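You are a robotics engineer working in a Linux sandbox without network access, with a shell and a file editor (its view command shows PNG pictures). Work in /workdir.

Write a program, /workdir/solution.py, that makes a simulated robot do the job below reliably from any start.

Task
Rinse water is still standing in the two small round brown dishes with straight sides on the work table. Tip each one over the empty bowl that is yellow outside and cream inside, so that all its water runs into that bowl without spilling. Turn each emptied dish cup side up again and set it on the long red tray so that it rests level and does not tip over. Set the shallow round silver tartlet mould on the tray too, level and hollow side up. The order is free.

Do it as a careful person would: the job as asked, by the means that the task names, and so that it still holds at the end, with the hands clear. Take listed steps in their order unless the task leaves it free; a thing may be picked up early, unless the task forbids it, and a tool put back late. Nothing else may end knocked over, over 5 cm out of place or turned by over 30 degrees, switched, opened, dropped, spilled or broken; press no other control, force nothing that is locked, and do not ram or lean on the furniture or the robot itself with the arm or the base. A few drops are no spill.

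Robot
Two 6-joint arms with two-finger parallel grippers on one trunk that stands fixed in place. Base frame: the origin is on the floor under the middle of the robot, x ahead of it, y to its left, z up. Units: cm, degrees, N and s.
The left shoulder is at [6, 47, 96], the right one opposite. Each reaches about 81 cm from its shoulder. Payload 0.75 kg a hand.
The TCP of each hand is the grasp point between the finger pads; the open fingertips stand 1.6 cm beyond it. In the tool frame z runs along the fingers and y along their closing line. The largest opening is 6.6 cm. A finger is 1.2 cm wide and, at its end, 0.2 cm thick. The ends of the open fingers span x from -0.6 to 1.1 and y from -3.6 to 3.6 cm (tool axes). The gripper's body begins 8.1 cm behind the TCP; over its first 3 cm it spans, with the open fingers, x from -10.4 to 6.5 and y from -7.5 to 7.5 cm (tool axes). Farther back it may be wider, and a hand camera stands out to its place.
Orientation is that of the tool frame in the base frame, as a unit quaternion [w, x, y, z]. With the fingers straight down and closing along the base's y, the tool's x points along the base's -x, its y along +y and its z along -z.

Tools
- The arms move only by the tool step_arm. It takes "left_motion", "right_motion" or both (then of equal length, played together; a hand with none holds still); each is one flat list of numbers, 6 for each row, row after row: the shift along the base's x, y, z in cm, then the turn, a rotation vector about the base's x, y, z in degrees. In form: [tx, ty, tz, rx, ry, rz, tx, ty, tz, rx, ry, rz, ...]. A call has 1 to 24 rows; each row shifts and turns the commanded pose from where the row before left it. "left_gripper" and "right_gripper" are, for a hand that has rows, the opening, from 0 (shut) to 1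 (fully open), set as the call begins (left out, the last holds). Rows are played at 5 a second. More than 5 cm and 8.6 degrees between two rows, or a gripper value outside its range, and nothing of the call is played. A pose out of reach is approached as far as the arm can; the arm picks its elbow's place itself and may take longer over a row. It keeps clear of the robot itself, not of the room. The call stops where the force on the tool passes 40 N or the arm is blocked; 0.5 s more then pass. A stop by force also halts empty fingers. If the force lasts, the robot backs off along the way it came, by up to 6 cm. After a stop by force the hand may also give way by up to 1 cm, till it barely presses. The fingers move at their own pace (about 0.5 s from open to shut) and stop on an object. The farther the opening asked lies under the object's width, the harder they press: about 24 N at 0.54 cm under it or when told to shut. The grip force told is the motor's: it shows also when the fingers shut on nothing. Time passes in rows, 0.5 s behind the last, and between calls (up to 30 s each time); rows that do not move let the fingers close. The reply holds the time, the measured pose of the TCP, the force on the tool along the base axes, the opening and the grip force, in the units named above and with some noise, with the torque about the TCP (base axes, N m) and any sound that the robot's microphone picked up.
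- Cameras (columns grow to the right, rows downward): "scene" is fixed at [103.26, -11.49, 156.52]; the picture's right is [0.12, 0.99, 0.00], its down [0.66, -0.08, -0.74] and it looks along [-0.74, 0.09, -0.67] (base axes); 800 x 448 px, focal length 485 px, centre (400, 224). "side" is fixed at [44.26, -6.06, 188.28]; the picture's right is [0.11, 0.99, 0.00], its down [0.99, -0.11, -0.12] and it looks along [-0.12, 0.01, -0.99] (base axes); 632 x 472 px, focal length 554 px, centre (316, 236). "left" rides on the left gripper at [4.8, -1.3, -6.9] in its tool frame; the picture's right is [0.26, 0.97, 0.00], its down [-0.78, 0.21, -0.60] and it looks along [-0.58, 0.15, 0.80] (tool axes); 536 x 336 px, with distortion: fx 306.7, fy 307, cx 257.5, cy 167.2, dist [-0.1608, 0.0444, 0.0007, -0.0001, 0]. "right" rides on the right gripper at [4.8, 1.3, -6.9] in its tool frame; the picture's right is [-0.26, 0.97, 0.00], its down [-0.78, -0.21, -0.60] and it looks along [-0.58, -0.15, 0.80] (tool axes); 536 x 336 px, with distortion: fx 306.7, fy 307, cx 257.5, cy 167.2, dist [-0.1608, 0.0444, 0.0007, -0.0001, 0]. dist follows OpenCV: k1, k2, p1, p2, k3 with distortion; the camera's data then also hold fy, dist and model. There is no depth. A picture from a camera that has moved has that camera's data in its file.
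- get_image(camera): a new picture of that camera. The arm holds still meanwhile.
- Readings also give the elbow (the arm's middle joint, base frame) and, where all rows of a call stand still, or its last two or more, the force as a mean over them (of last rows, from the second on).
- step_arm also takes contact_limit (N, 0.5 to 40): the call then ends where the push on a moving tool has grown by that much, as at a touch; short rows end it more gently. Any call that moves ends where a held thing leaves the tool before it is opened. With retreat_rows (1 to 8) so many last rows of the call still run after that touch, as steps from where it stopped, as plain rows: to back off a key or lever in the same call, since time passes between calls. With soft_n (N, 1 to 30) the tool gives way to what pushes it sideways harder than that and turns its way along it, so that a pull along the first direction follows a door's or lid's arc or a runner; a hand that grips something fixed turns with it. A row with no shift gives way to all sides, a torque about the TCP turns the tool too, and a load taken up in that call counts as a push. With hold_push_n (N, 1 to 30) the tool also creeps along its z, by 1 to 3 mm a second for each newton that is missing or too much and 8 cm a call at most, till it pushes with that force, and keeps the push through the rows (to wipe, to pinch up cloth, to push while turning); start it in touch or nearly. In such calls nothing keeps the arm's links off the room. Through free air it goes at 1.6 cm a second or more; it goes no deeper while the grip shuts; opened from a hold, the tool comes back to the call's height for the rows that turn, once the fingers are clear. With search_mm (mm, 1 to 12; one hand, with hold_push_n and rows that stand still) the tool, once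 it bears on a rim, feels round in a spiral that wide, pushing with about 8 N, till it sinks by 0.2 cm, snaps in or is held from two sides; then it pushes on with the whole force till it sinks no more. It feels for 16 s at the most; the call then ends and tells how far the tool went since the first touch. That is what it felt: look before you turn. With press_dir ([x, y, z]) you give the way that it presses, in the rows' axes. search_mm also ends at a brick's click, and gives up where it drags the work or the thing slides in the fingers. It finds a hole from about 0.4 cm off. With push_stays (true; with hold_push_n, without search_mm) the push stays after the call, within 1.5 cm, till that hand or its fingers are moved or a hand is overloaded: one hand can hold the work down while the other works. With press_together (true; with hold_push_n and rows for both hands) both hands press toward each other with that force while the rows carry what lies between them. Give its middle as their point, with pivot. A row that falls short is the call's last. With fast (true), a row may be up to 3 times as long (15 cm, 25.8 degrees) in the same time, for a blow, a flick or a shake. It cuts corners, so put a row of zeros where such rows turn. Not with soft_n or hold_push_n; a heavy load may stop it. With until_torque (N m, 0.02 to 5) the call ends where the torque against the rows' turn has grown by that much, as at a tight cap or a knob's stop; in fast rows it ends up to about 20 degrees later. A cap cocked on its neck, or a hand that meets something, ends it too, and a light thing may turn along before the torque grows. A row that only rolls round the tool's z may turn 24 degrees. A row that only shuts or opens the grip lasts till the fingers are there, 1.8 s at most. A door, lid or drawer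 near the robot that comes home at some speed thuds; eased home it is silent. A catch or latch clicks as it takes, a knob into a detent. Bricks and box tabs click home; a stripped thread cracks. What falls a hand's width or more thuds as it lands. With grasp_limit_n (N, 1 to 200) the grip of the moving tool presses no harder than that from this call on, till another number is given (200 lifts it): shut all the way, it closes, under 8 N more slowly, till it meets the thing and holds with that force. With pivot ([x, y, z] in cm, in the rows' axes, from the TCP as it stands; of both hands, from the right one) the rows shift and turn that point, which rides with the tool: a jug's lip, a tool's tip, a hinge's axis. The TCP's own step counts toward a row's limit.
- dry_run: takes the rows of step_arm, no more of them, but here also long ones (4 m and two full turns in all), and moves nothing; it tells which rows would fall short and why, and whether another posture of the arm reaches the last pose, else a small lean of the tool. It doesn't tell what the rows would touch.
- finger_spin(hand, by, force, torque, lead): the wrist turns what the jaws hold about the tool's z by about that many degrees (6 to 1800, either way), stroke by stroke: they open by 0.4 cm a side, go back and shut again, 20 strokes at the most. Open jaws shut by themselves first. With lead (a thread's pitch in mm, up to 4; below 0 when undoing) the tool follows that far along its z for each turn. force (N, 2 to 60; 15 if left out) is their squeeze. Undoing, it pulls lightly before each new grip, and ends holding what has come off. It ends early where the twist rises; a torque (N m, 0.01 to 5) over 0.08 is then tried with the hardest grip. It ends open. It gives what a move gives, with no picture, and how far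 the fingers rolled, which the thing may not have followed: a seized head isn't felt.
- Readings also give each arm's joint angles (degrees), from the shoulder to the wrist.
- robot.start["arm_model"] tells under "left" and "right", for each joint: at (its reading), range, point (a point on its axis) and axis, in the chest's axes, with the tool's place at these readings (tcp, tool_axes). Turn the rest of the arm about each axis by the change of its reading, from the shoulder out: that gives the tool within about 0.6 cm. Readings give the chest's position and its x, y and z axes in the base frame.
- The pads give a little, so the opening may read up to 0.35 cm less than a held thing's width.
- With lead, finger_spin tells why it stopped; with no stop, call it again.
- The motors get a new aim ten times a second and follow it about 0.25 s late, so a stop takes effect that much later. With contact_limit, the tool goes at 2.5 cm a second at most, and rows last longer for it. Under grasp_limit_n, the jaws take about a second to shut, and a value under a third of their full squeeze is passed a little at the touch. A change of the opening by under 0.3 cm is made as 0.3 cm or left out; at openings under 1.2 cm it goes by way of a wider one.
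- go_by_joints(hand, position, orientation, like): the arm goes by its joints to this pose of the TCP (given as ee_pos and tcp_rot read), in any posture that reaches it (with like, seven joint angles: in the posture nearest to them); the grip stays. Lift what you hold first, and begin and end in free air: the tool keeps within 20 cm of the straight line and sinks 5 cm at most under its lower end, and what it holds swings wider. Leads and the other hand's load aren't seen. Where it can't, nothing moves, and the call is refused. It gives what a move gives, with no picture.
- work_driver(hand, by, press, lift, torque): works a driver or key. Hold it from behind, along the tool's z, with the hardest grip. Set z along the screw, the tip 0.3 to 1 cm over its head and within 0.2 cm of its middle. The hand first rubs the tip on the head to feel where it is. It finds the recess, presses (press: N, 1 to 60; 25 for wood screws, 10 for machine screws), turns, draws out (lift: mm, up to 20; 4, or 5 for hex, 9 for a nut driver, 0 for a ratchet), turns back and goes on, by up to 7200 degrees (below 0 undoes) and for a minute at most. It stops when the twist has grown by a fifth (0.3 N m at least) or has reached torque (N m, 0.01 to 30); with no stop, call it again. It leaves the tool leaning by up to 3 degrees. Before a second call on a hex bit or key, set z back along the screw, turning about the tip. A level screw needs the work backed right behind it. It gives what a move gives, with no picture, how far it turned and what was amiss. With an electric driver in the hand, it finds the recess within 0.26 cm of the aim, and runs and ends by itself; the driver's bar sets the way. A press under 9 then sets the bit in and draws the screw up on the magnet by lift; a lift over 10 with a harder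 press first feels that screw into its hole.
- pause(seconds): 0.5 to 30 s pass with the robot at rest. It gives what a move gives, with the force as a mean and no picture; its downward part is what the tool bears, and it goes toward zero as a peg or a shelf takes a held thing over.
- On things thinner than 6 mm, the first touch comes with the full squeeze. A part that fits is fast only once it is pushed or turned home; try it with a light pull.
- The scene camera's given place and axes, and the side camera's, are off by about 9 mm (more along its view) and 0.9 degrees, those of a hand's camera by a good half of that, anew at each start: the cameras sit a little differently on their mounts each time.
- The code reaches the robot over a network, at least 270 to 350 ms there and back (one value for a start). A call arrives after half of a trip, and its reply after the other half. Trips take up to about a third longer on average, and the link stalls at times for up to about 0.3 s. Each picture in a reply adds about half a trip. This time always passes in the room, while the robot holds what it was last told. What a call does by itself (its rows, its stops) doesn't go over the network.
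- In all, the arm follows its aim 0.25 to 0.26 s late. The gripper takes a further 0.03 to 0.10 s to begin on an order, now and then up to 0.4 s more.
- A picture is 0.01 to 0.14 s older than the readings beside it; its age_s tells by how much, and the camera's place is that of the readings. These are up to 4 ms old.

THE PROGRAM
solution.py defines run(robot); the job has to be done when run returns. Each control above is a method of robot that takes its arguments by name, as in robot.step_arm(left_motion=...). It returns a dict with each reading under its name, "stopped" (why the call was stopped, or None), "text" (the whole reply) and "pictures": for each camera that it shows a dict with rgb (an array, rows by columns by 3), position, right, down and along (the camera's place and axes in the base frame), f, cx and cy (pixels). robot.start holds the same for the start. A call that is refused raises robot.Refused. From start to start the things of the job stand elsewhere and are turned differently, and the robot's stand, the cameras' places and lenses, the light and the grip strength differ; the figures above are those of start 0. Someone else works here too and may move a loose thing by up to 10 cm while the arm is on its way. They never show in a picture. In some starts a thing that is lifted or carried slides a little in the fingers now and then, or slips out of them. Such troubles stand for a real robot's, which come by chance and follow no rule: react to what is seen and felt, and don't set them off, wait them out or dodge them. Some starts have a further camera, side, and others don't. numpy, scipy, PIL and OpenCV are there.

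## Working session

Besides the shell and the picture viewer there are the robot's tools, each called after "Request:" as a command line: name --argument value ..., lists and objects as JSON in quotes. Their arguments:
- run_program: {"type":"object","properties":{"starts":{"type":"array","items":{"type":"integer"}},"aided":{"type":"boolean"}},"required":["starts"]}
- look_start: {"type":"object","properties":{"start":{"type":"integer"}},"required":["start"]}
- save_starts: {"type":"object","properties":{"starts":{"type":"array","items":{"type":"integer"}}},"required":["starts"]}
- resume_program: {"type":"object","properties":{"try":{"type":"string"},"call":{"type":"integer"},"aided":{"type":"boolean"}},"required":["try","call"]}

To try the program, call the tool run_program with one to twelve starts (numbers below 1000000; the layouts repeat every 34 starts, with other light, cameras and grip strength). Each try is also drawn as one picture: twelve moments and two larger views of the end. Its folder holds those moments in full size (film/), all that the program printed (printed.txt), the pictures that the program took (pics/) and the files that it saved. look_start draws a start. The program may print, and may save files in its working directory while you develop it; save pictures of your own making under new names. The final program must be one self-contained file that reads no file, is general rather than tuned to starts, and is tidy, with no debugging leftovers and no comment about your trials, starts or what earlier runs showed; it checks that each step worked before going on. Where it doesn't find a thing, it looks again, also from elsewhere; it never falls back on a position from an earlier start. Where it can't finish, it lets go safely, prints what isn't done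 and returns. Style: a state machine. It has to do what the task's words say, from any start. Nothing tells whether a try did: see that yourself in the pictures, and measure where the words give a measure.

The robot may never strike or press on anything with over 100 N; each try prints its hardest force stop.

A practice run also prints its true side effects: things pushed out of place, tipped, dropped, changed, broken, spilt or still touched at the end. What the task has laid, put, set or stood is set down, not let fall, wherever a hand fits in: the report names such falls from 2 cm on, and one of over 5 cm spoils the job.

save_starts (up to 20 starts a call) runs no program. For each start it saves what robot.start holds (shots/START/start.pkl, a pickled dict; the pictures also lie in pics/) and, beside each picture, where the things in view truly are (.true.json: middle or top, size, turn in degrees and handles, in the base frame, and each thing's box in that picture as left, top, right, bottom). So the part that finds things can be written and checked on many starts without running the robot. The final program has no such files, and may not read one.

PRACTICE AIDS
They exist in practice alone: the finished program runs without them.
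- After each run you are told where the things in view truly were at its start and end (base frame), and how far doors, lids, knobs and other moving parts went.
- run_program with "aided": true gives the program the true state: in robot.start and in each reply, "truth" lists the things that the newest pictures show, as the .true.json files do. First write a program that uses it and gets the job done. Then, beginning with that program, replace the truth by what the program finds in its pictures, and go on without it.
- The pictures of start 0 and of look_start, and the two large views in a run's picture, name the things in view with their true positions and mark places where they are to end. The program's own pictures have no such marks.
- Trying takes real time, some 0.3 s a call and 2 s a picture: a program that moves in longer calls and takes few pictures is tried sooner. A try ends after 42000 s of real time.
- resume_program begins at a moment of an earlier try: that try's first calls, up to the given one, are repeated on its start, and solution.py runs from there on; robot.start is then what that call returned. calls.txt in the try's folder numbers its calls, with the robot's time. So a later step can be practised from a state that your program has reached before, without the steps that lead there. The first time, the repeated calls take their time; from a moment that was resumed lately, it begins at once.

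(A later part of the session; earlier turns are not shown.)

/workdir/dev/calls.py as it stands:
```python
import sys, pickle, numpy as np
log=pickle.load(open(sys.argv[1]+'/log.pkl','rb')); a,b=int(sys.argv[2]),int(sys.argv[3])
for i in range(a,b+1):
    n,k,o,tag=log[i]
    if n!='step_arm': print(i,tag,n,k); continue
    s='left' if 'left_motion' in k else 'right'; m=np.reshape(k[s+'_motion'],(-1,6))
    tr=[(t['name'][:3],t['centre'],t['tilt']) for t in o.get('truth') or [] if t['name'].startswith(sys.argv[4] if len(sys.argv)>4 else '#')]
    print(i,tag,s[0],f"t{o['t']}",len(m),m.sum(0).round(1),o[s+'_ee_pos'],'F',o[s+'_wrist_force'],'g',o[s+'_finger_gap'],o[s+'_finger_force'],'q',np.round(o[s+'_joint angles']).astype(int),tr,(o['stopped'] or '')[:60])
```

```bash
cd /workdir; cat src/b_vision.py src/c_find.py; cat dev/wrap.py
```

```text
# ---------------------------------------------------------------- pictures

def edge_field(lab, blur):
    """Colour edges as doubled-angle vectors whose length grows slowly with contrast."""
    smooth = cv2.GaussianBlur(lab, (0, 0), blur)
    gx, gy = (cv2.Sobel(smooth, -1, *order) * (blur / 8) for order in ((1, 0), (0, 1)))
    energy = (gx * gx + gy * gy).sum(-1)
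    weight = np.log1p(np.sqrt(energy) / 0.6) / (energy + 1e-6)
    return (gx * gx - gy * gy).sum(-1) * weight, (2 * gx * gy).sum(-1) * weight


def sample(image, pixels):
    return map_coordinates(image, [pixels[..., 1], pixels[..., 0]], order=1, cval=0.0)


class View:
    """A picture with its camera model and a mask of the pixels that may be used."""

    def __init__(self, picture, offset=0.0):
        self.rgb = np.ascontiguousarray(picture["rgb"][..., :3])
        self.origin = np.array(picture["position"], float) + offset
        self.axes = np.array([picture["right"], picture["down"], picture["along"]], float)
        self.focal = np.array([picture["f"], picture.get("fy", picture["f"])], float)
        self.centre = np.array([picture["cx"], picture["cy"]], float)
        self.dist = np.array(picture.get("dist", np.zeros(5)), float)
        self.usable = np.ones(self.rgb.shape[:2], np.float32)
        self.fields = {}

    @cached_property
    def lab(self):
        lab = cv2.cvtColor(self.rgb.astype(np.float32) / 255, cv2.COLOR_RGB2Lab)
        return lab * np.float32([1.0, 1.3, 1.3])

    def project(self, points):
        local = (points - self.origin) @ self.axes.T
        depth = np.maximum(local[..., 2], 1e-3)
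        x, y = (np.clip(local[..., i] / depth, -4.0, 4.0) for i in (0, 1))
        k1, k2, p1, p2, k3 = self.dist
        r2 = x * x + y * y
        gain = 1 + r2 * (k1 + r2 * (k2 + r2 * k3))
        bent = [x * gain + 2 * p1 * x * y + p2 * (r2 + 2 * x * x), y * gain + 2 * p2 * x * y + p1 * (r2 + 2 * y * y)]
        return np.stack(bent, -1) * self.focal + self.centre

    def pixel_size(self, point):
        return np.linalg.norm(point - self.origin) / self.focal[0]

    def sees(self, points):
        return sample(self.usable, self.project(points)) > 0.5

    def colours(self, points):
        """The colours of those points that are in the picture."""
        pixels = self.project(points[self.sees(points)])
        return np.stack([sample(self.rgb[..., i].astype(np.float32), pixels) for i in range(3)], -1)

    def edges(self, blur):
        blur = round(max(blur, 0.7), 1)
        if blur not in self.fields:
            self.fields[blur] = [part * self.usable for part in edge_field(self.lab, blur)]
        return self.fields[blur]

    def mask_fingers(self, tool, gap):
        for side in (-1, 1):
            outer, front, back, inner = self.project(tool.apply(finger_outline(side, gap)))
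            wedge = [front + 12 * (outer - front), front, back, back + 12 * (inner - back)]
            cv2.fillPoly(self.usable, [np.int32(wedge)], 0.0)
        self.usable = cv2.erode(self.usable, np.ones((9, 9)))

    def top_view(self, height, cell):
        """The picture redrawn on a level plane: its points, their colours and which are seen."""
        (x0, x1), (y0, y1) = WORK_AREA
        x, y = np.meshgrid(np.arange(x0, x1, cell), np.arange(y0, y1, cell))
        points = np.stack([x, y, np.full_like(x, height)], -1)
        pixels = self.project(points).astype(np.float32)
        blur = 0.3 * cell * self.focal[0] / (1.4 * abs(self.origin[2] - height) + 1.0)
        lab = cv2.GaussianBlur(self.lab, (0, 0), max(blur, 0.3))
        plan = cv2.remap(lab, pixels, None, cv2.INTER_LINEAR, borderMode=cv2.BORDER_REPLICATE)
        return points, plan, cv2.remap(self.usable, pixels, None, cv2.INTER_NEAREST)


def finger_outline(side, gap):
    return (FINGER_OUTLINE + [0.0, gap / 2, 0.0]) * [1.0, side, 1.0]


def mount_error(view, tool, gap):
    """How far a hand camera sits from its stated place (tool axes), and how well the fingertips match."""
    points, tangents = [], []
    for side in (-1, 1):
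        outline = finger_outline(side, gap)
        for a, b, count in zip(outline, outline[1:], (14, 6, 14)):
            points.append(a + (b - a) * ((np.arange(count) + 0.5) / count)[:, None])
            tangents.append(np.tile(side * (b - a), (count, 1)))
    points, tangents = np.vstack(points), np.vstack(tangents)
    along = unit(view.project(tool.apply(points + 0.01 * tangents)) - view.project(tool.apply(points)))
    outward = along[:, ::-1] * [-1.0, 1.0]
    brightness = np.log(view.rgb.max(-1).astype(np.float32) + 15)
    error = np.zeros(3)
    for blur, spread in ((5.0, 0.55), (2.0, 0.2), (1.0, 0.06)):
        smooth = cv2.GaussianBlur(brightness, (0, 0), blur)

        def contrast(errors):
            pixels = view.project(tool.apply(points - errors[:, None]))
            step = sample(smooth, pixels + 1.2 * blur * outward) - sample(smooth, pixels - 1.2 * blur * outward)
            return np.tanh(step / 0.5).mean(-1)

        error = maximise(contrast, error, [spread] * 3, 5, 360)
    return error, float(contrast(error[None])[0])


# ---------------------------------------------------------------- finding things

def inside_visible(shape, points, eye):
    """Which points inside a vessel show through its mouth (vessel frame, origin in the rim's middle)."""
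    share = -points[:, 2:] / np.maximum(eye[2] - points[:, 2:], 1e-6)
    return flat_distance(points + share * (eye - points), np.zeros(3)) < shape.mouth - 0.1


def outline(shape, eye):
    """Points, tangents and weights of the edges that a vessel shows to an eye (vessel frame)."""
    radial = circle(72)
    tangent = np.cross(UP, radial)
    foot = shape.foot * radial - (shape.height - 0.1) * UP
    parts = [(shape.rim * radial, tangent, 1.0)]
    if shape is MOULD:
        shown = inside_visible(shape, foot, eye)
        parts.append((foot[shown], tangent[shown], 0.8))
    else:
        parts.append((shape.mouth * radial, tangent, 1.0))
    if shape is DISH:
        wall = shape.rim * radial - foot
        facing = np.sum(np.cross(tangent, wall) * (eye - foot), -1) > 0
        parts.append((foot[facing], tangent[facing], 0.6))
        for i in np.flatnonzero(facing != np.roll(facing, 1)):
            parts.append((foot[i] + np.linspace(0.1, 0.9, 10)[:, None] * wall[i], np.tile(unit(wall[i]), (10, 1)), 1.0))
    return (np.vstack([p for p, _, _ in parts]), np.vstack([t for _, t, _ in parts]),
            np.concatenate([np.full(len(p), w) for p, _, w in parts]))


def edge_matcher(view, shape, pose, blur):
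    """A function that rates shifts and tilts of a vessel's pose by the edges under its outline."""
    points, tangents, weights = outline(shape, pose.inverse().apply(view.origin))
    spokes, tangents = points @ pose.r.T, tangents @ pose.r.T
    along = view.project(pose.p + spokes + 0.01 * tangents) - view.project(pose.p + spokes)
    doubled = 2 * np.arctan2(along[:, 1], along[:, 0])
    first, second = view.edges(blur / view.pixel_size(pose.p))
    weights = weights / max(weights[view.sees(pose.p + spokes)].sum(), 0.4 * weights.sum())

    def match(shifts, tilts):
        pixels = view.project(pose.p + shifts[:, None] + spokes + np.cross(np.radians(tilts)[:, None], spokes))
        return -(sample(first, pixels) * np.cos(doubled) + sample(second, pixels) * np.sin(doubled)) @ weights

    return match


def fit_pose(view, shape, pose, shifts, turns=()):
    """Move a vessel's pose till its outline lies on the picture's edges; returns the pose and its match.

    shifts and turns are the ways in which the pose is in doubt, each as long as the doubt.
    """
    count, turns = len(shifts), np.reshape(turns, (-1, 3))
    total = np.zeros(count + len(turns))
    for blur, share in ((0.22, 1.0), (0.11, 0.45), (0.06, 0.17)):
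        match = edge_matcher(view, shape, pose, blur)

        def score(rows):
            return match(rows[:, :count] @ shifts, rows[:, count:] @ turns) - 0.015 * ((total + rows) ** 2).sum(-1)

        step = maximise(score, 0 * total, share + 0 * total, *((6, 320) if len(turns) else (3, 96)))
        total += step
        pose = Pose(pose.p + step[:count] @ shifts, turn(step[count:] @ turns) @ pose.r)
    return pose, float(edge_matcher(view, shape, pose, 0.1)(np.zeros((1, 3)), np.zeros((1, 3)))[0])


def fit_standing(view, shape, pose, across, along, tilt):
    """Fit a vessel that is in doubt across the line of sight, along it and in its lean."""
    ray = unit(pose.p - view.origin)
    right = unit(np.cross(ray, view.axes[1]))
    return fit_pose(view, shape, pose, np.array([across * right, across * np.cross(ray, right), along * ray]),
                    tilt * pose.r.T[:2])


def slide_matches(view, shape, pose, pad):
    """How well a pinched vessel matches the picture if it has slid down the pads by each of SLIDES."""
    shifts, turns = (np.array(play)[:, None] * pose.r.T for play in ((0.4, 0.0, 0.3), (5.0, 5.0, 9.0)))
    matches = []
    for slide in SLIDES:
        slid = pose.shifted(-slide * pose.axis)
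        match = edge_matcher(view, shape, slid, 0.11)

        def score(rows):
            tilts = np.tanh(rows[:, 3:]) @ turns
            return match(np.tanh(rows[:, :3]) @ shifts + np.cross(np.radians(tilts), slid.p - pad), tilts)

        matches.append(score(maximise(score, np.zeros(6), np.full(6, 0.7), 5)[None])[0])
    return np.array(matches)


def ring_peaks(view, shape, height, count):
    """The middles of the clearest circles of a vessel's size on a level plane."""
    cell = 0.25
    points, plan, seen = view.top_view(height, cell)
    first, second = (part * seen for part in edge_field(plan, 1.0))
    half = int(shape.rim / cell) + 4
    x, y = np.meshgrid(*[np.arange(-half, half + 1) * cell] * 2)
    ring = np.exp(-((np.hypot(x, y) - (shape.rim + shape.mouth) / 2) / 0.25) ** 2)
    ring, doubled = ring / ring.sum(), 2 * np.arctan2(y, x)
    response = sum(cv2.filter2D(part, -1, np.float32(ring * wave(doubled)), borderType=cv2.BORDER_CONSTANT)
                   for part, wave in ((first, np.cos), (second, np.sin)))
    peaks = (response == maximum_filter(response, 11)) & (response > 0.3)
    return points[peaks][np.argsort(-response[peaks])[:count]]


def tones(colours):
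    """Brightness, redness (log R/G) and yellowness (log G/B) of RGB colours."""
    logs = np.log(colours + 6.0)
    return np.stack([logs.mean(-1), logs[:, 0] - logs[:, 1], logs[:, 1] - logs[:, 2]], -1)


def patches(view, shape, pose):
    """Tones seen on a vessel's inner wall, its floor, its rim and its outer wall."""
    eye = pose.inverse().apply(view.origin)
    radial = circle(36)
    slope = (shape.rim - shape.foot) / shape.height
    depths = (0.5, 0.9, 1.3)
    wall = np.vstack([(shape.mouth - slope * d - 0.05) * radial - d * UP for d in depths])
    floor = np.vstack([k * shape.foot * radial - 0.8 * shape.height * UP for k in (0.2, 0.45, 0.7, 0.85)])
    outer = np.vstack([(shape.rim - slope * d) * radial - d * UP for d in np.array([0.2, 0.35, 0.5]) * shape.height])
    facing = np.sum(unit(np.tile(radial - slope * UP, (3, 1))) * unit(eye - outer), -1) > 0.2
    parts = {"wall": wall[inside_visible(shape, wall, eye)], "floor": floor[inside_visible(shape, floor, eye)],
             "rim": (shape.rim + shape.mouth) / 2 * radial, "outer": outer[facing]}
    return {name: tones(view.colours(pose.apply(points))) for name, points in parts.items()}


def table_tone(view):
    points, _, seen = view.top_view(TABLE_Z, 1.0)
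    near = np.linalg.norm(points - view.origin, axis=-1) < 15.0 + 2.5 * (view.origin[2] - TABLE_Z)
    found = tones(view.colours(points[(seen > 0) & near]))
    wood = found[(found[:, 1] > 0.22) & (found[:, 1] < 0.8) & (found[:, 2] > 0.15)]
    return np.median(wood if len(wood) > 20 else found, 0) if len(found) else np.zeros(3)


def has_colours_of(view, shape, pose, table, slack):
    """Whether the vessel at this pose has the colours that the task names, judged against the table's.

    slack allows for shadows: the vessel may be that much brighter or darker.
    """
    seen = {name: tone - table for name, tone in patches(view, shape, pose).items()}
    inside = np.vstack([seen["wall"], seen["floor"]])
    if len(seen["wall"]) < 8 or view.sees(pose.apply(shape.rim * circle(36))).mean() < 0.55:
        return False
    if shape is BOWL:
        cream = (inside[:, 0] > 0.1 - slack) & (inside[:, 1] < 0.0)
        yellow = len(seen["outer"]) < 12 or np.percentile(seen["outer"][:, 2], 70) > 0.1
        return cream.mean() > 0.5 and (inside[:, 1] > 0.3).mean() < 0.04 and yellow
    if ((inside[:, 1] - inside[:, 2] > 0.6) & (inside[:, 0] > -0.6)).mean() > 0.25:
        return False
    if shape is MOULD:
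        return (seen["wall"][:, 1] < -0.08).mean() > 0.3 and abs(np.median(seen["wall"][:, 0]) + 0.2) < 0.6 + slack
    body = np.vstack([seen["wall"], seen["rim"], seen["outer"]])
    return ((body[:, 1] > -0.06) & (body[:, 0] < 0.3 + slack)).mean() > 0.55 and np.median(body[:, 0]) < 0.05 + slack


@dataclass(eq=False)
class Sighting:
    shape: Shape
    pose: Pose
    match: float


def distinct(sightings):
    """The sightings, clearest first, without those that overlap a clearer one."""
    kept = []
    for one in sorted(sightings, key=lambda s: -s.match):
        if all(flat_distance(one.pose.p, k.pose.p) > 0.8 * (one.shape.rim + k.shape.rim) for k in kept):
            kept.append(one)
    return kept


def find_vessels(view, shapes=(BOWL, MOULD, DISH), close=False):
    """The upright vessels in a picture, clearest first. From close by, their height and lean are fitted too."""
    table = table_tone(view)
    found = []
    for shape in shapes:
        for middle in ring_peaks(view, shape, TABLE_Z + shape.height, 10 if shape is DISH else 5):
            if close:
                pose, match = fit_standing(view, shape, Pose(middle), 0.6, 1.3, 3.5)
            else:
                pose, match = fit_pose(view, shape, Pose(middle), 0.5 * np.eye(3)[:2])
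            if match > shape.least_match and has_colours_of(view, shape, pose, table, 0.3 * close):
                found.append(Sighting(shape, pose, match))
    return distinct(found)


def tray_border(eye):
    """Points on the outline that the tray shows to an eye, and their outward normals (tray frame)."""
    border, outward = [], []
    for axis, sign in product((0, 1), (-1, 1)):
        normal, run = sign * np.eye(3)[axis], np.eye(3)[1 - axis]
        top, foot = TRAY_HALF[axis] * normal + TRAY_RIM * UP, (TRAY_HALF[axis] - 0.9) * normal
        shows_foot = np.dot(np.cross(np.cross(UP, normal), top - foot), eye - foot) > 0
        for s in np.linspace(-1, 1, 10 + 10 * axis) * (TRAY_HALF[1 - axis] - 3):
            border.append((foot if shows_foot else top) + s * run)
            outward.append(normal)
    return np.array(border), np.array(outward)


def fit_tray(view, red, pose):
    """Move the tray's pose till its outline parts red from not red; returns the contrast there and the pose."""
    border, outward = tray_border(pose.inverse().apply(view.origin))
    row = [*pose.p[:2], bearing(pose.r[:, 0])]
    for band, spread in ((1.5, 1.0), (0.5, 0.3)):
        def contrast(rows):
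            turns = turn(rows[:, 2:] * UP).transpose(0, 2, 1)
            origins = np.c_[rows[:, :2], np.full(len(rows), TABLE_Z)][:, None]
            return sum(-np.sign(k) * sample(red, view.project((border + k * band * outward) @ turns + origins))
                       for k in (-1.0, -0.3, 0.3, 1.0)).mean(-1)

        row = maximise(contrast, row, np.array([1.2, 1.2, 2.5]) * spread, 5)
    return contrast(row[None])[0], upright(np.array([*row[:2], TABLE_Z]), row[2])


def find_tray(view, known=None):
    """The pose of the long red tray (origin on the table, x along it), or None. It is also sought where it was known."""
    logs = np.log(cv2.GaussianBlur(view.rgb, (0, 0), 0.8).astype(np.float32) + 6)
    red = np.clip((logs[..., 0] - 2 * logs[..., 1] + logs[..., 2] - 0.3) / 0.5, 0, 1) * view.usable
    points = view.top_view(TABLE_Z + TRAY_RIM / 2, 1.0)[0]
    plan = sample(red, view.project(points))
    x, y = np.meshgrid(*[np.arange(-31.0, 32.0)] * 2)
    best = (-np.inf, None)
    for yaw in np.arange(0.0, 180.0, 6.0):
        along, across = heading(yaw), heading(yaw + 90)
        beyond = np.maximum(abs(x * along[0] + y * along[1]) - TRAY_HALF[0],
                            abs(x * across[0] + y * across[1]) - TRAY_HALF[1])
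        kernel = np.float32((beyond < 0) - 0.7 * ((beyond > 1) & (beyond < 4))) / (beyond < 0).sum()
        cover = cv2.filter2D(plan, -1, kernel, borderType=cv2.BORDER_CONSTANT)
        peak = np.unravel_index(cover.argmax(), cover.shape)
        if cover[peak] > best[0]:
            best = (cover[peak], upright(points[peak] * FLAT + TABLE_Z * UP, yaw))
    if best[0] < 0.35:
        return None
    return max((fit_tray(view, red, pose) for pose in (best[1], known) if pose is not None), key=lambda fit: fit[0])[1]


def holds_water(view, pose):
    """Water shows as a grey sheet over a dish's brown floor."""
    seen = patches(view, DISH, pose)
    if len(seen["floor"]) < 10 or len(seen["wall"]) < 10:
        return False
    return bool((seen["floor"][:, 1:].sum(-1) < 0.55 * np.median(seen["wall"][:, 1:].sum(-1))).mean() > 0.5)




# ---- development wrapper
import builtins as _bi, pickle as _pk, traceback as _tb, time as _time
_LOG = []; _S = {'state': '', 'truth': {}, 't': 0.0}
_DBG = []
def _dbg(*a): _DBG.append(' '.join(map(str, a)))
def print(*a): _dbg('>>>', *a); _bi.print(f"[{_S['t']:.0f}s #{len(_LOG)-1}]", *[str(x)[:110] for x in a])
class _Rec:
    def __init__(s, robot):
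        s.r = robot; s.start = robot.start; s.Refused = robot.Refused
        if int(round(robot.start['left_ee_pos'][0] * 100 + robot.start['right_ee_pos'][1] * 100)) % 2 and 'side' in s.start['pictures']:
            s.start = dict(s.start, pictures={k: v for k, v in s.start['pictures'].items() if k != 'side'}); print('(side camera hidden)')
        _LOG.append(('start', {}, robot.start, ''))
    def __getattr__(s, n):
        f = getattr(s.r, n)
        def g(**k):
            out = f(**k); _LOG.append((n, k, out, _S['state']))
            if 't' in out: _S['t'] = out['t']
            if out.get('truth'): _S['truth'] = out['truth']
            ex = [l for l in out["text"].split("\n") if l and not l.startswith(('t:', 'left_', 'right_', 'chest', 'taken')) and 'joints allow' not in l and 'stops so far' not in l]
            if ex or out['stopped']: _dbg('   !!', len(_LOG) - 1, out['stopped'], ex)
            return out
        return g
def _truth(shape, p):
    nm = {'dish': 'ramekin', 'mould': 'tartlet', 'bowl': 'yellow'}[shape.name]
    c = [t for t in _S['truth'] if t['name'].startswith(nm)]
    if not c: return ''
    t = min(c, key=lambda t: np.linalg.norm(np.array(t['centre']) - p))
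    return t
_FITS = []
def _patch():
    for name in 'survey clear_hands search plan sight_bowl approach line_up grasp lift toward_bowl over_bowl pour over_tray place inspect recover'.split():
        if not hasattr(Job, name): continue
        def mk(name, f):
            def g(self):
                _S['state'] = name
                _dbg(f"[{_S['t']:.0f}s #{len(_LOG)}] {name}")
                out = f(self)
                if name in ('survey',): _dbg('   ', [(t.shape.name, t.centre[:2].round(1).tolist(), 'wet' * t.wet + 'placed' * bool(t.placed) + 'lost' * t.lost) for t in self.scene.things], None if self.scene.tray is None else self.scene.tray.p[:2].round(1))
                if name == 'plan' and self.arm: _dbg('   ', self.arm.side, self.thing.shape.name, 'grip y', self.grip.r[:, 1].round(2), 'z', self.grip.axis.round(2))
                return out
            g.__name__ = name
            return g
        setattr(Job, name, mk(name, getattr(Job, name)))
    cur = {}
    def keep(kind, view, shape, prior, pose, match, arm):
        _FITS.append(dict(kind=kind, call=len(_LOG) - 1, state=_S['state'], shape=shape.name, origin=view.origin, axes=view.axes, prior=(prior.p, prior.r), pose=(pose.p, pose.r), match=match, tool=(arm.tool.p, arm.tool.r), gap=arm.gap, side=arm.side, truth=_truth(shape, pose.p)))
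    lk = Arm.look
    def look(self):
        cur['arm'] = self; return lk(self)
    Arm.look = look
    def spy(name, cond):
        f = globals()[name]
        def g(view, shape, pose, *a, **k):
            fit, m = f(view, shape, pose, *a, **k)
            if cond(a):
                arm = cur['arm']; t = _truth(shape, fit.p); mid = fit.p - shape.height / 2 * fit.axis
                keep(name, view, shape, pose, fit, m, arm)
                _dbg(f"    {name}{k or str()} #{len(_LOG)-1} m {m:.2f} d(tool) {((fit.p-pose.p)@arm.tool.r).round(2)} dtilt {angle_between(fit.axis,pose.axis):.1f} tilt {fit.tilt:.0f} gap {arm.gap}" + (f" err {(mid-t['centre']).round(1)} true {t['centre']} {t['tilt']}" if t else ''))
            return fit, m
        globals()[name] = g
    spy('fit_standing', lambda a: a[2] == 1.5)
    sm = globals()['slide_matches']
    def slide_matches(view, shape, pose, pad):
        m = sm(view, shape, pose, pad); arm = cur['arm']; t = _truth(shape, pose.p)
        keep('fit_pinched', view, shape, pose, pose, m[0], arm)
        _dbg(f"    hold #{len(_LOG)-1} {m.round(1)} tilt {pose.tilt:.0f} gap {arm.gap}" + (f" err {(pose.p-shape.height/2*pose.axis-t['centre']).round(1)} true {t['centre']} {t['tilt']}" if t else ''))
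        return m
    globals()['slide_matches'] = slide_matches
    me = Job.measure
    def measure(self, thing, *a, **k):
        before = thing.centre
        pose, view = me(self, thing, *a, **k); t = _truth(thing.shape, thing.centre)
        m = float(edge_matcher(view, thing.shape, pose, 0.1)(np.zeros((1, 3)), np.zeros((1, 3)))[0])
        keep('measure', view, thing.shape, Pose(before), pose, m, self.arm)
        _dbg(f"    measure #{len(_LOG)-1} {thing.shape.name} m {m:.2f} {thing.centre.round(1)} moved {(thing.centre-before).round(1)} tilt {pose.tilt:.1f} skew {self.arm.lean.round(1)} mount {self.arm.mount.round(2)} {self.arm.mount_match:.2f}" + (f" wet {holds_water(view,pose)}" if thing.shape is DISH else '') + (f" err {(thing.centre-thing.shape.height/2*UP-t['centre']).round(1)}" if t else ''))
        return pose, view
    Job.measure = measure
    nu = Arm.nudge
    def nudge(self, step, *a, **k):
        nu(self, step, *a, **k)
        _dbg(f"      nudge {np.round(step,2)} -> z {self.reading.p[2]:.2f} lag {(self.reading.p-self.command.p).round(2)} Fz {self.force[2]}")
    Arm.nudge = nudge
_run = run
def run(robot):
    _patch()
    try:
        rec = _Rec(robot); _run(rec); _S['state'] = 'end'
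        if 'side' in robot.start['pictures']: rec.get_image(camera='side')
    finally:
        for e in _LOG:
            for pic in e[2].get('pictures', {}).values():
                if isinstance(pic.get('rgb'), np.ndarray): pic['rgb'] = np.ascontiguousarray(pic['rgb'])
        open('debug.txt', 'w').write('\n'.join(_DBG) + '\n')
        _pk.dump(_LOG, open('log.pkl', 'wb')); _pk.dump(_FITS, open('fits.pkl', 'wb'))
```

View /workdir/view/a.jpg

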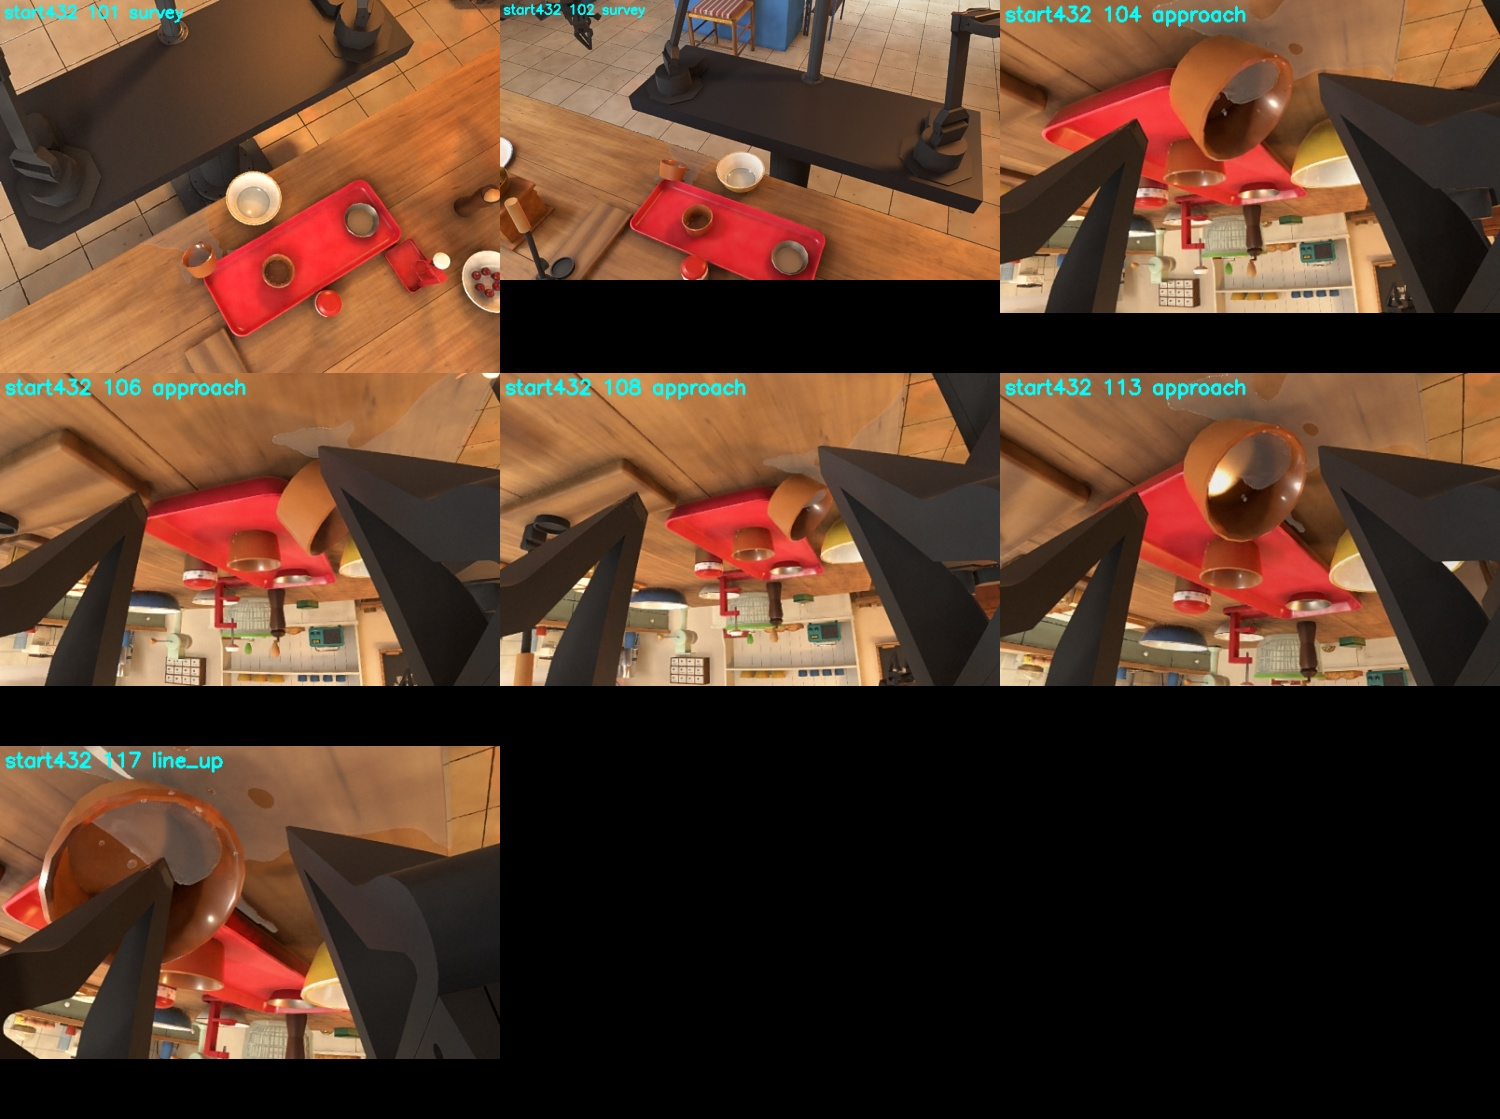

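```bash
cd /workdir; ls runs/014_start432; cat runs/014_start432/printed.txt | head -40; grep -n "measure\|>>>\|!!" runs/014_start432/debug.txt | cut -c1-220
```

```text
calls.txt
debug.txt
film
film.png
fits.pkl
log.pkl
pics
printed.txt
solution.py
[165s #97] toward_bowl: stopped in row 10 (right hand): the held thing left the tool; the commanded pose is now the measu
[188s #108] approach: the dish is not where it was seen
[212s #118] line_up: the dish has left its place
[298s #167] Done: both dishes are emptied and on the tray with the mould.
6:    measure #5 mould m 1.04 [41.3 35.3 81.9] moved [-0.4  0.2  0. ] tilt 0.8 skew [-1.   2.3  0. ] mount [ 0.24  0.51 -0.42] 0.72 err [ 0.   0.2 -0. ]
34:    measure #38 mould m 2.43 [53.8 15.7 82.4] moved [-0.4  0.7  0.1] tilt 0.1 skew [-1.2  2.5  0. ] mount [ 0.24  0.51 -0.42] 0.72 err [-0.2 -0.8  0. ]
40:    measure #43 bowl m 1.97 [35.5 -5.4 86.1] moved [-0.5  1.1  0. ] tilt 0.5 skew [0.3 1.3 0. ] mount [-0.04  0.47 -0.6 ] 0.66 err [-0.1  0.  -0. ]
42:    measure #47 dish m 1.72 [34.1  9.9 84.2] moved [ 0.5 -0.   0. ] tilt 0.3 skew [-0.1  2.   0. ] mount [-0.04  0.47 -0.6 ] 0.66 wet True err [-0.1  0.1  0. ]
70:    measure #83 dish m 2.53 [54.2 -9.4 84.8] moved [-0.1  0.2  0.2] tilt 0.1 skew [0.3 1.9 0. ] mount [-0.04  0.47 -0.6 ] 0.66 wet False err [-0.1  0.   0.2]
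76:    measure #87 dish m 2.37 [ 48.4 -34.   84.3] moved [-0.3  0.3  0.1] tilt 0.2 skew [0.9 2.3 0. ] mount [-0.04  0.47 -0.6 ] 0.66 wet True err [-0.2 -0.2  0.1]
86:   !! 97 stopped in row 10 (right hand): the held thing left the tool; the commanded pose is now the measured one ['stopped in row 10 (right hand): the held thing left the tool; the commanded pose is now the measured 
87:>>> toward_bowl: stopped in row 10 (right hand): the held thing left the tool; the commanded pose is now the measured one
95:>>> approach: the dish is not where it was seen
102:    measure #113 dish m 0.70 [ 41.8 -24.5  84.2] moved [-0.9  0.7  0. ] tilt 1.3 skew [7.  5.7 0. ] mount [-0.04  0.47 -0.6 ] 0.66 wet False err [-0.8  0.2 -1.8]
106:>>> line_up: the dish has left its place
113:    measure #123 dish m 2.25 [ 40.5 -24.   84.9] moved [-1.3  0.4  0.7] tilt 22.4 skew [7.  5.7 0. ] mount [-0.04  0.47 -0.6 ] 0.66 wet True err [-2.1  0.7 -1.1]
144:    measure #162 dish m 1.06 [ 52.9 -19.2  84.7] moved [ 0.1 -0.2  0.1] tilt 1.7 skew [2.7 2.8 0. ] mount [-0.04  0.47 -0.6 ] 0.66 wet False err [-0.4  0.2  0.1]
150:>>> Done: both dishes are emptied and on the tray with the mould.
```

```bash
cd /workdir; sed -n 1,45p runs/014_start425/debug.txt | cut -c1-230; python3 dev/calls.py runs/014_start425 10 24 tar 2>&1 | cut -c1-250
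```

```text
[0s #1] survey
    [('bowl', [35.1, 0.8], ''), ('mould', [40.5, 39.4], ''), ('dish', [32.5, 18.2], 'wet'), ('dish', [34.3, -30.2], 'wet')] [53.   4.2]
[0s #3] plan
    left mould grip y [ 0.91  0.   -0.42] z [-0.42  0.   -0.91]
[6s #4] approach
    measure #5 mould m 0.96 [40.7 38.4 81.9] moved [ 0.2 -1.   0. ] tilt 1.0 skew [-3.   0.3  0. ] mount [ 0.33  0.44 -0.67] 0.73 err [-0.5 -0.4 -0. ]
[10s #8] line_up
    fit_standing #9 m 0.32 d(tool) [1.73 0.36 0.38] dtilt 0.9 tilt 1 gap 3.18 err [ 1.2  6.  -1.3] true [38.0, 31.4, 81.0] 0
      nudge [-1.6   1.82  7.38] -> z 90.64 lag [-0.85 -0.06 -0.37] Fz -12.4
>>> line_up: the mould has left its place
[19s #11] recover
[21s #12] survey
    [('bowl', [35.3, -0.2], ''), ('mould', [37.4, 31.1], ''), ('dish', [32.6, 17.1], 'wet'), ('dish', [34.5, -31.2], 'wet')] [53.2  3.2]
[21s #14] plan
    left mould grip y [-0.91  0.    0.42] z [-0.42  0.   -0.91]
[21s #14] approach
    measure #15 mould m 1.60 [38.4 30.7 82. ] moved [ 1.  -0.4  0.1] tilt 0.3 skew [-3.7  1.1  0. ] mount [ 0.33  0.44 -0.67] 0.73 err [ 0.4 -0.7  0.1]
[28s #18] line_up
    fit_standing #19 m 2.50 d(tool) [-0.45  0.14  0.02] dtilt 0.4 tilt 0 gap 3.18 err [ 0.6 -1.2  0.1] true [38.0, 31.4, 81.0] 0
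[34s #20] grasp
      nudge [ 1.61 -0.68 -1.72] -> z 83.16 lag [-0.72  0.52  0.4 ] Fz 4.8
      nudge [-0.  -0.  -0.3] -> z 82.94 lag [-0.64  0.52  0.48] Fz 5.8
      nudge [-0.  -0.  -0.3] -> z 82.77 lag [-0.53  0.41  0.61] Fz 5.9
      nudge [-0.  -0.  -0.3] -> z 82.49 lag [-0.47  0.33  0.63] Fz 5.2
      nudge [-0.  -0.  -0.3] -> z 82.21 lag [-0.41  0.34  0.65] Fz 8.2
      nudge [-0.  -0.  -0.3] -> z 82.21 lag [-0.37  0.3   0.95] Fz 16.1
   !! 27 stopped in row 1 (left hand): the force on the tool passed its limit at 40 N (the readings are from after the stop); the commanded pose is now the measured one ['stopped in row 1 (left hand): the force on the tool passed 
>>> grasp: stopped in row 1 (left hand): the force on the tool passed its limit at 40 N (the readings are from after the stop); the commanded pose is now the measured one
[47s #28] recover
      nudge [-2.01 -0.31  6.58] -> z 88.06 lag [-0.24  0.33 -0.73] Fz -10.6
[56s #31] survey
    [('bowl', [35.8, -0.5], ''), ('mould', [38.4, 30.7], ''), ('dish', [33.2, 16.9], 'wet'), ('dish', [35.0, -31.5], 'wet')] [53.7  2.9]
[56s #33] plan
    left mould grip y [ 0.91  0.   -0.42] z [-0.42  0.   -0.91]
[56s #33] approach
    measure #34 mould m 1.78 [37.8 30.2 81.9] moved [-0.6 -0.4 -0.1] tilt 0.3 skew [-3.8  0.3  0. ] mount [ 0.33  0.44 -0.67] 0.73 err [-0.3 -0.4 -0. ]
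[62s #37] line_up
    fit_standing #38 m 2.32 d(tool) [ 0.61 -0.13 -0.14] dtilt 1.2 tilt 1 gap 3.18 err [-0.8 -0.7 -0.4] true [38.1, 30.6, 81.0] 0
[68s #39] grasp
      nudge [-0.26 -0.91 -1.53] -> z 82.80 lag [ 0.23 -0.16  0.53] Fz 6.2
      nudge [-0.  -0.  -0.3] -> z 82.50 lag [ 0.12 -0.23  0.53] Fz 7.0
      nudge [-0.  -0.  -0.3] -> z 82.24 lag [ 0.18 -0.23  0.57] Fz 6.2
      nudge [-0.  -0.  -0.3] -> z 81.92 lag [ 0.19 -0.26  0.55] Fz 5.8
      nudge [-0.  -0.  -0.3] -> z 81.74 lag [ 0.17 -0.25  0.67] Fz 12.7
    hold #46 [1.8 1.9 1.8 1.5 1.6 1.6] tilt 0 gap 0.48 err [ 0.2 -1.  -0.5] true [37.1, 30.9, 81.0] 1
10 line_up l t18.8 9 [-1.6  1.8  7.4  0.   0.2  0. ] [34.93, 44.63, 90.64] F [-0.8, -1.7, -12.4] g 3.18 0.0 q [ -8 -12   0 138  27  44  13] [('tar', [38.0, 31.4, 81.0], 0)] 
11 recover l t21.2 8 [-12.1  20.   17.   17.9  19.1   5.6] [23.44, 64.42, 108.35] F [-7.1, -7.1, -10.1] g 3.18 0.0 q [-43 -21   0 107  -2  94   1] [('tar', [38.0, 31.4, 81.0], 0)] 
12 survey get_image {'camera': 'side'}
13 survey get_image {'camera': 'scene'}
14 approach l t28.2 20 [   7.1  -30.2  -16.    29.3   -6.7 -123.1] [30.37, 34.62, 92.73] F [0.4, 0.6, 6.2] g 6.59 0.0 q [ 42 -19   0 140 -30  48 -20] [('tar', [38.0, 31.4, 81.0], 0)] 
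15 approach get_image {'camera': 'left'}
16 approach get_image {'camera': 'side'}
17 approach get_image {'camera': 'scene'}
18 line_up l t34.1 9 [ 2.3 -5.1 -7.5 -0.  -1.3 -0. ] [32.4, 29.75, 85.0] F [-8.3, 5.3, 4.1] g 3.18 0.0 q [ 48   2   0 138 -44  35   2] [('tar', [38.0, 31.4, 81.0], 0)] 
19 line_up get_image {'camera': 'left'}
20 grasp l t36.7 6 [ 1.6 -0.7 -1.7  0.   0.   0. ] [33.95, 29.19, 83.16] F [-9.7, 6.8, 4.8] g 3.18 0.1 q [ 46   7   0 136 -48  32   5] [('tar', [38.0, 31.4, 81.0], 0)] 
21 grasp l t38.7 5 [0. 0. 0. 0. 0. 0.] [34.01, 29.13, 83.19] F [-8.0, 9.3, 2.5] g 2.0 0.0 q [ 46   7   0 136 -48  32   5] [('tar', [38.0, 31.4, 81.0], 0)] 
22 grasp l t40.1 3 [ 0.   0.  -0.3 -0.  -0.  -0. ] [34.03, 29.19, 82.94] F [-5.0, 5.6, 5.8] g 2.0 0.1 q [ 46   8   0 136 -48  32   6] [('tar', [38.0, 31.4, 81.0], 0)] 
23 grasp l t41.5 3 [ 0.   0.  -0.3 -0.  -0.  -0. ] [34.14, 29.08, 82.77] F [-4.8, 4.0, 5.9] g 2.0 0.1 q [ 46   8   0 136 -49  32   7] [('tar', [38.0, 31.4, 81.0], 0)] 
24 grasp l t42.9 3 [ 0.   0.  -0.3 -0.  -0.  -0. ] [34.2, 29.0, 82.49] F [-3.3, 1.3, 5.2] g 2.0 0.1 q [ 46   9   0 136 -50  31   8] [('tar', [38.0, 31.4, 81.0], 0)] 
```

```bash
cd /workdir; cat dev/calls.py; cat dev/replay.py | head -60; cat dev/mock.py | head -120
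```

```text
import sys, pickle, numpy as np
log=pickle.load(open(sys.argv[1]+'/log.pkl','rb')); a,b=int(sys.argv[2]),int(sys.argv[3])
for i in range(a,b+1):
    n,k,o,tag=log[i]
    if n!='step_arm': print(i,tag,n,k); continue
    s='left' if 'left_motion' in k else 'right'; m=np.reshape(k[s+'_motion'],(-1,6))
    tr=[(t['name'][:3],t['centre'],t['tilt']) for t in o.get('truth') or [] if t['name'].startswith(sys.argv[4] if len(sys.argv)>4 else '#')]
    print(i,tag,s[0],f"t{o['t']}",len(m),m.sum(0).round(1),o[s+'_ee_pos'],'F',o[s+'_wrist_force'],'g',o[s+'_finger_gap'],o[s+'_finger_force'],'q',np.round(o[s+'_joint angles']).astype(int),tr,(o['stopped'] or '')[:60])
# replay a logged try through the solution.py that ran, printing every close-up search
import sys,pickle,importlib.util,numpy as np
run=sys.argv[1]; a,b=int(sys.argv[2]),int(sys.argv[3])
spec=importlib.util.spec_from_file_location('old',run+'/solution.py'); S=importlib.util.module_from_spec(spec); sys.modules['old']=S; spec.loader.exec_module(S)
log=pickle.load(open(run+'/log.pkl','rb'))
class R:
    Refused=KeyError; start=log[0][2]; i=0
    def __getattr__(s,n):
        def g(**k):
            R.i+=1; assert log[R.i][0]==n
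            if R.i>b: sys.exit()
            return log[R.i][2]
        return g
r=R()
if not any(e[1].get('camera')=='side' for e in log[1:5]): r.start=dict(r.start,pictures={k:v for k,v in r.start['pictures'].items() if k!='side'})
fv=S.find_vessels
def f(view,shapes=(S.BOWL,S.MOULD,S.DISH),close=False):
    out=fv(view,shapes,close)
    if close and R.i>=a:
        print(R.i,[(s.shape.name,s.pose.p.round(1),S.turn_vector(S.shortest_turn(S.UP,s.pose.axis)).round(1),round(s.match,2)) for s in out],'skew',[S.turn_vector(x.skew).round(1) for x in job.arms if x is job.arm],'base',S.turn_vector(job.arm.tool.r@job.arm.reading.r.T).round(1))
    return out
S.find_vessels=f
job=S.Job(r); job.run()
"""Logic test: ideal kinematics, vision replaced by truth, troubles injected."""
import sys, json, pickle, time, io, contextlib
sys.path.insert(0,'dev')
import numpy as np
import sol
from sol import *
class Refused(Exception): pass
class Obj:
    def __init__(s,shape,p): s.shape=shape; s.pose=Pose(np.array(p,float)); s.wet=shape is DISH; s.held=None
class Mock:
    Refused=Refused
    def __init__(s,i,trouble,seed):
        s.start=pickle.load(open(f'shots/{i}/start.pkl','rb')); s.rng=np.random.default_rng(seed)
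        T=json.load(open(f'shots/{i}/pics/000_scene.true.json'))['things']; s.objs=[]
        for t in T:
            sh={'ramekin':DISH,'tartlet mould':MOULD,'yellow prep bowl':BOWL}.get(t['name'])
            if sh: s.objs.append(Obj(sh,[*t['centre'][:2],80+sh.height]))
            if t['name']=='serving tray': s.tray=upright(np.array([*t['centre'][:2],80.]),90.)
        s.cmd={};s.act={};s.gap={};s.F={}
        for a in('left','right'):
            w,x,y,z=s.start[a+'_tcp_rot']; s.cmd[a]=s.act[a]=Pose(np.array(s.start[a+'_ee_pos']),Rotation.from_quat([x,y,z,w]).as_matrix()); s.gap[a]=6.6; s.F[a]=0.
        s.t=0; s.calls=0; s.trouble=dict(trouble); s.events=[]; s.least=9; s.high=0; s.pics=0
    def floor(s,p): return 80.4 if beyond_tray(s.tray,p)<0 else 80.
    def reply(s,stopped=None):
        s.calls+=1; s.t+=0.4
        o=dict(stopped=stopped,text='',t=s.t)
        for a in s.cmd:
            x,y,z,w=Rotation.from_matrix(s.act[a].r).as_quat()
            o.update({a+'_ee_pos':s.act[a].p.tolist(),a+'_tcp_rot':[w,x,y,z],a+'_finger_gap':s.gap[a],a+'_wrist_force':[0,0,s.F[a]]})
        return o
    def drop(s,o):
        low=o.pose.apply(hull_points(o.shape))[:,2].min()-s.floor(o.pose.p); s.events.append(f'let {o.shape.name} fall {low:.1f}') if low>1.2 else 0
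        o.held=None; o.pose=Pose(o.pose.p*FLAT+(s.floor(o.pose.p)+o.shape.height)*UP)
    def step_arm(s,**k):
        a='left' if 'left_motion' in k else 'right'; rows=np.reshape(k[a+'_motion'],(-1,6))
        assert 1<=len(rows)<=24 and np.linalg.norm(rows[:,:3],axis=1).max()<5 and np.linalg.norm(rows[:,3:],axis=1).max()<8.6, rows
        held=next((o for o in s.objs if o.held and o.held[0]==a),None)
        g=k.get(a+'_gripper')
        if g is not None:
            assert 0<=g<=1
            s.gap[a]=g*6.6
            if held and g>0.1: s.drop(held); held=None
            if g==0 and not held:
                pad=s.act[a].apply(PAD)
                for o in s.objs:
                    if o.shape is not BOWL and abs(flat_distance(pad,o.pose.p)-o.shape.rim)<1.2 and pad[2]<o.pose.p[2]+1.2: o.held=(a,s.act[a].inverse()@o.pose); held=o
            if held: s.gap[a]=0.4
        for r in rows:
            s.t+=.2; c=s.cmd[a]=Pose(s.cmd[a].p+r[:3],turn(r[3:])@s.cmd[a].r)
            tips=c.apply(hand_points(s.gap[a])); pen=80-tips[:,2].min()
            if held: pen=max(pen,s.floor((c@held.held[1]).p)-(c@held.held[1]).apply(hull_points(held.shape))[:,2].min())
            pen=max(pen,0); s.act[a]=c.shifted(pen*UP); s.F[a]=25*pen
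            pts=hand_points(s.gap[a])
            if held:
                held.pose=s.act[a]@held.held[1]; pts=np.vstack([pts,held.held[1].apply(hull_points(held.shape))])
                if held.wet and held.pose.tilt>25:
                    lip=held.pose.apply(DISH.rim*circle(36)); lip=lip[lip[:,2].argmin()]; b=next(o for o in s.objs if o.shape is BOWL)
                    if flat_distance(lip,b.pose.p)>4 and 'spill' not in s.events: s.events.append('spill')
                    if held.pose.tilt>95: held.wet=False
            oth=[Thing(o.shape,o.pose.p) for o in s.objs if o is not held and (held or flat_distance(o.pose.p,c.p)>10 or o.shape is BOWL)]
            cl=float(clearance(s.act[a],pts,oth,s.tray)); s.least=min(s.least,cl)
            if held and s.trouble.get('slip') and s.rng.random()<0.004:
                s.trouble['slip']-=1; s.events.append('SLIP'); s.drop(held); s.gap[a]=0; s.cmd[a]=s.act[a]; return s.reply('the held thing left the tool')
            if held and held.shape is DISH and s.trouble.get('slide') and s.rng.random()<0.03:
                s.trouble['slide']-=1; s.events.append('SLIDE'); held.held=(a,held.held[1]@Pose(-1.9*UP))
            if s.trouble.get('stop') and s.rng.random()<0.002:
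                s.trouble['stop']-=1; s.events.append('STOP'+('h' if held else '')); s.cmd[a]=s.act[a]; return s.reply('force')
            if s.trouble.get('move') and s.rng.random()<0.003:
                o=s.objs[s.rng.integers(4)]
                for _ in range(50):
                    p=o.pose.p+heading(s.rng.uniform(0,360))*s.rng.uniform(4,10)
                    if not o.held and beyond_tray(s.tray,o.pose.p)>0 and p[0]>30 and beyond_tray(s.tray,p)>o.shape.rim+1 and all(flat_distance(p,q.pose.p)>o.shape.rim+q.shape.rim+1 for q in s.objs if q is not o) and all(flat_distance(o.pose.p,t.p)>14 for t in s.act.values()):
                        o.pose=Pose(p); s.trouble['move']-=1; s.events.append('MOVE '+o.shape.name); break
        s.t+=.5
        return s.reply()
    def go_by_joints(s,hand,position,orientation,like=None):
        w,x,y,z=orientation; s.cmd[hand]=s.act[hand]=Pose(np.array(position),Rotation.from_quat([x,y,z,w]).as_matrix()); return s.reply()
    def get_image(s,camera):
        s.pics+=1; o=s.reply(); p=dict(s.start['pictures'][camera])
        if camera in s.act:
            w,x,y,z=s.start[camera+'_tcp_rot']; T=s.act[camera]@Pose(np.array(s.start[camera+'_ee_pos']),Rotation.from_quat([x,y,z,w]).as_matrix()).inverse()
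            p['position']=T.apply(np.array(p['position']))
            for n in('right','down','along'): p[n]=T.r@p[n]
        o['pictures']={camera:p}; return o
W={}
def near(shape,pose): return min((o for o in W['r'].objs if o.shape is shape),key=lambda o:np.linalg.norm(o.pose.p-pose.p))
sol.find_vessels=lambda view,shapes=(BOWL,MOULD,DISH),close=False:[Sighting(o.shape,o.pose,2.2) for o in W['r'].objs if o.shape in shapes and not o.held and view.sees(o.pose.p[None])[0]]
sol.fit_pose=lambda view,shape,pose,*a:fs(view,shape,pose)
sol.find_tray=lambda view,known=None:W['r'].tray
sol.mount_error=lambda *a:(np.zeros(3),0.9)
sol.holds_water=lambda view,pose:near(DISH,pose).wet
def fs(view,shape,pose,*a):
    o=near(shape,pose); return (o.pose,2.2) if np.linalg.norm(o.pose.p-pose.p)<2 else (pose,0.5)
sol.fit_standing=fs
def sm(view,shape,pose,pad):
    o=near(shape,pose); return np.array([2.0 if np.linalg.norm(o.pose.p-pose.p+s*pose.axis)<0.5 else 0.6 for s in SLIDES])
sol.slide_matches=sm
if __name__=='__main__':
    trouble=eval(sys.argv[1])
    for i in eval(sys.argv[2]):
        r=W['r']=Mock(i%34,trouble,i); t0=time.time(); buf=io.StringIO()
        with contextlib.redirect_stdout(buf): sol.run(r)
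        ok=all(beyond_tray(r.tray,o.pose.p)<-o.shape.rim and not o.wet and not o.held for o in r.objs if o.shape is not BOWL)
        print(i,'OK' if ok else 'FAIL',f't {r.t:.0f} calls {r.calls} pics {r.pics} least {r.least:.1f} cpu {time.time()-t0:.0f}',r.events,buf.getvalue().replace('Done: both dishes are emptied and on the tray with the mould.','').strip().replace('\n',' | ')[:400],flush=True)
```

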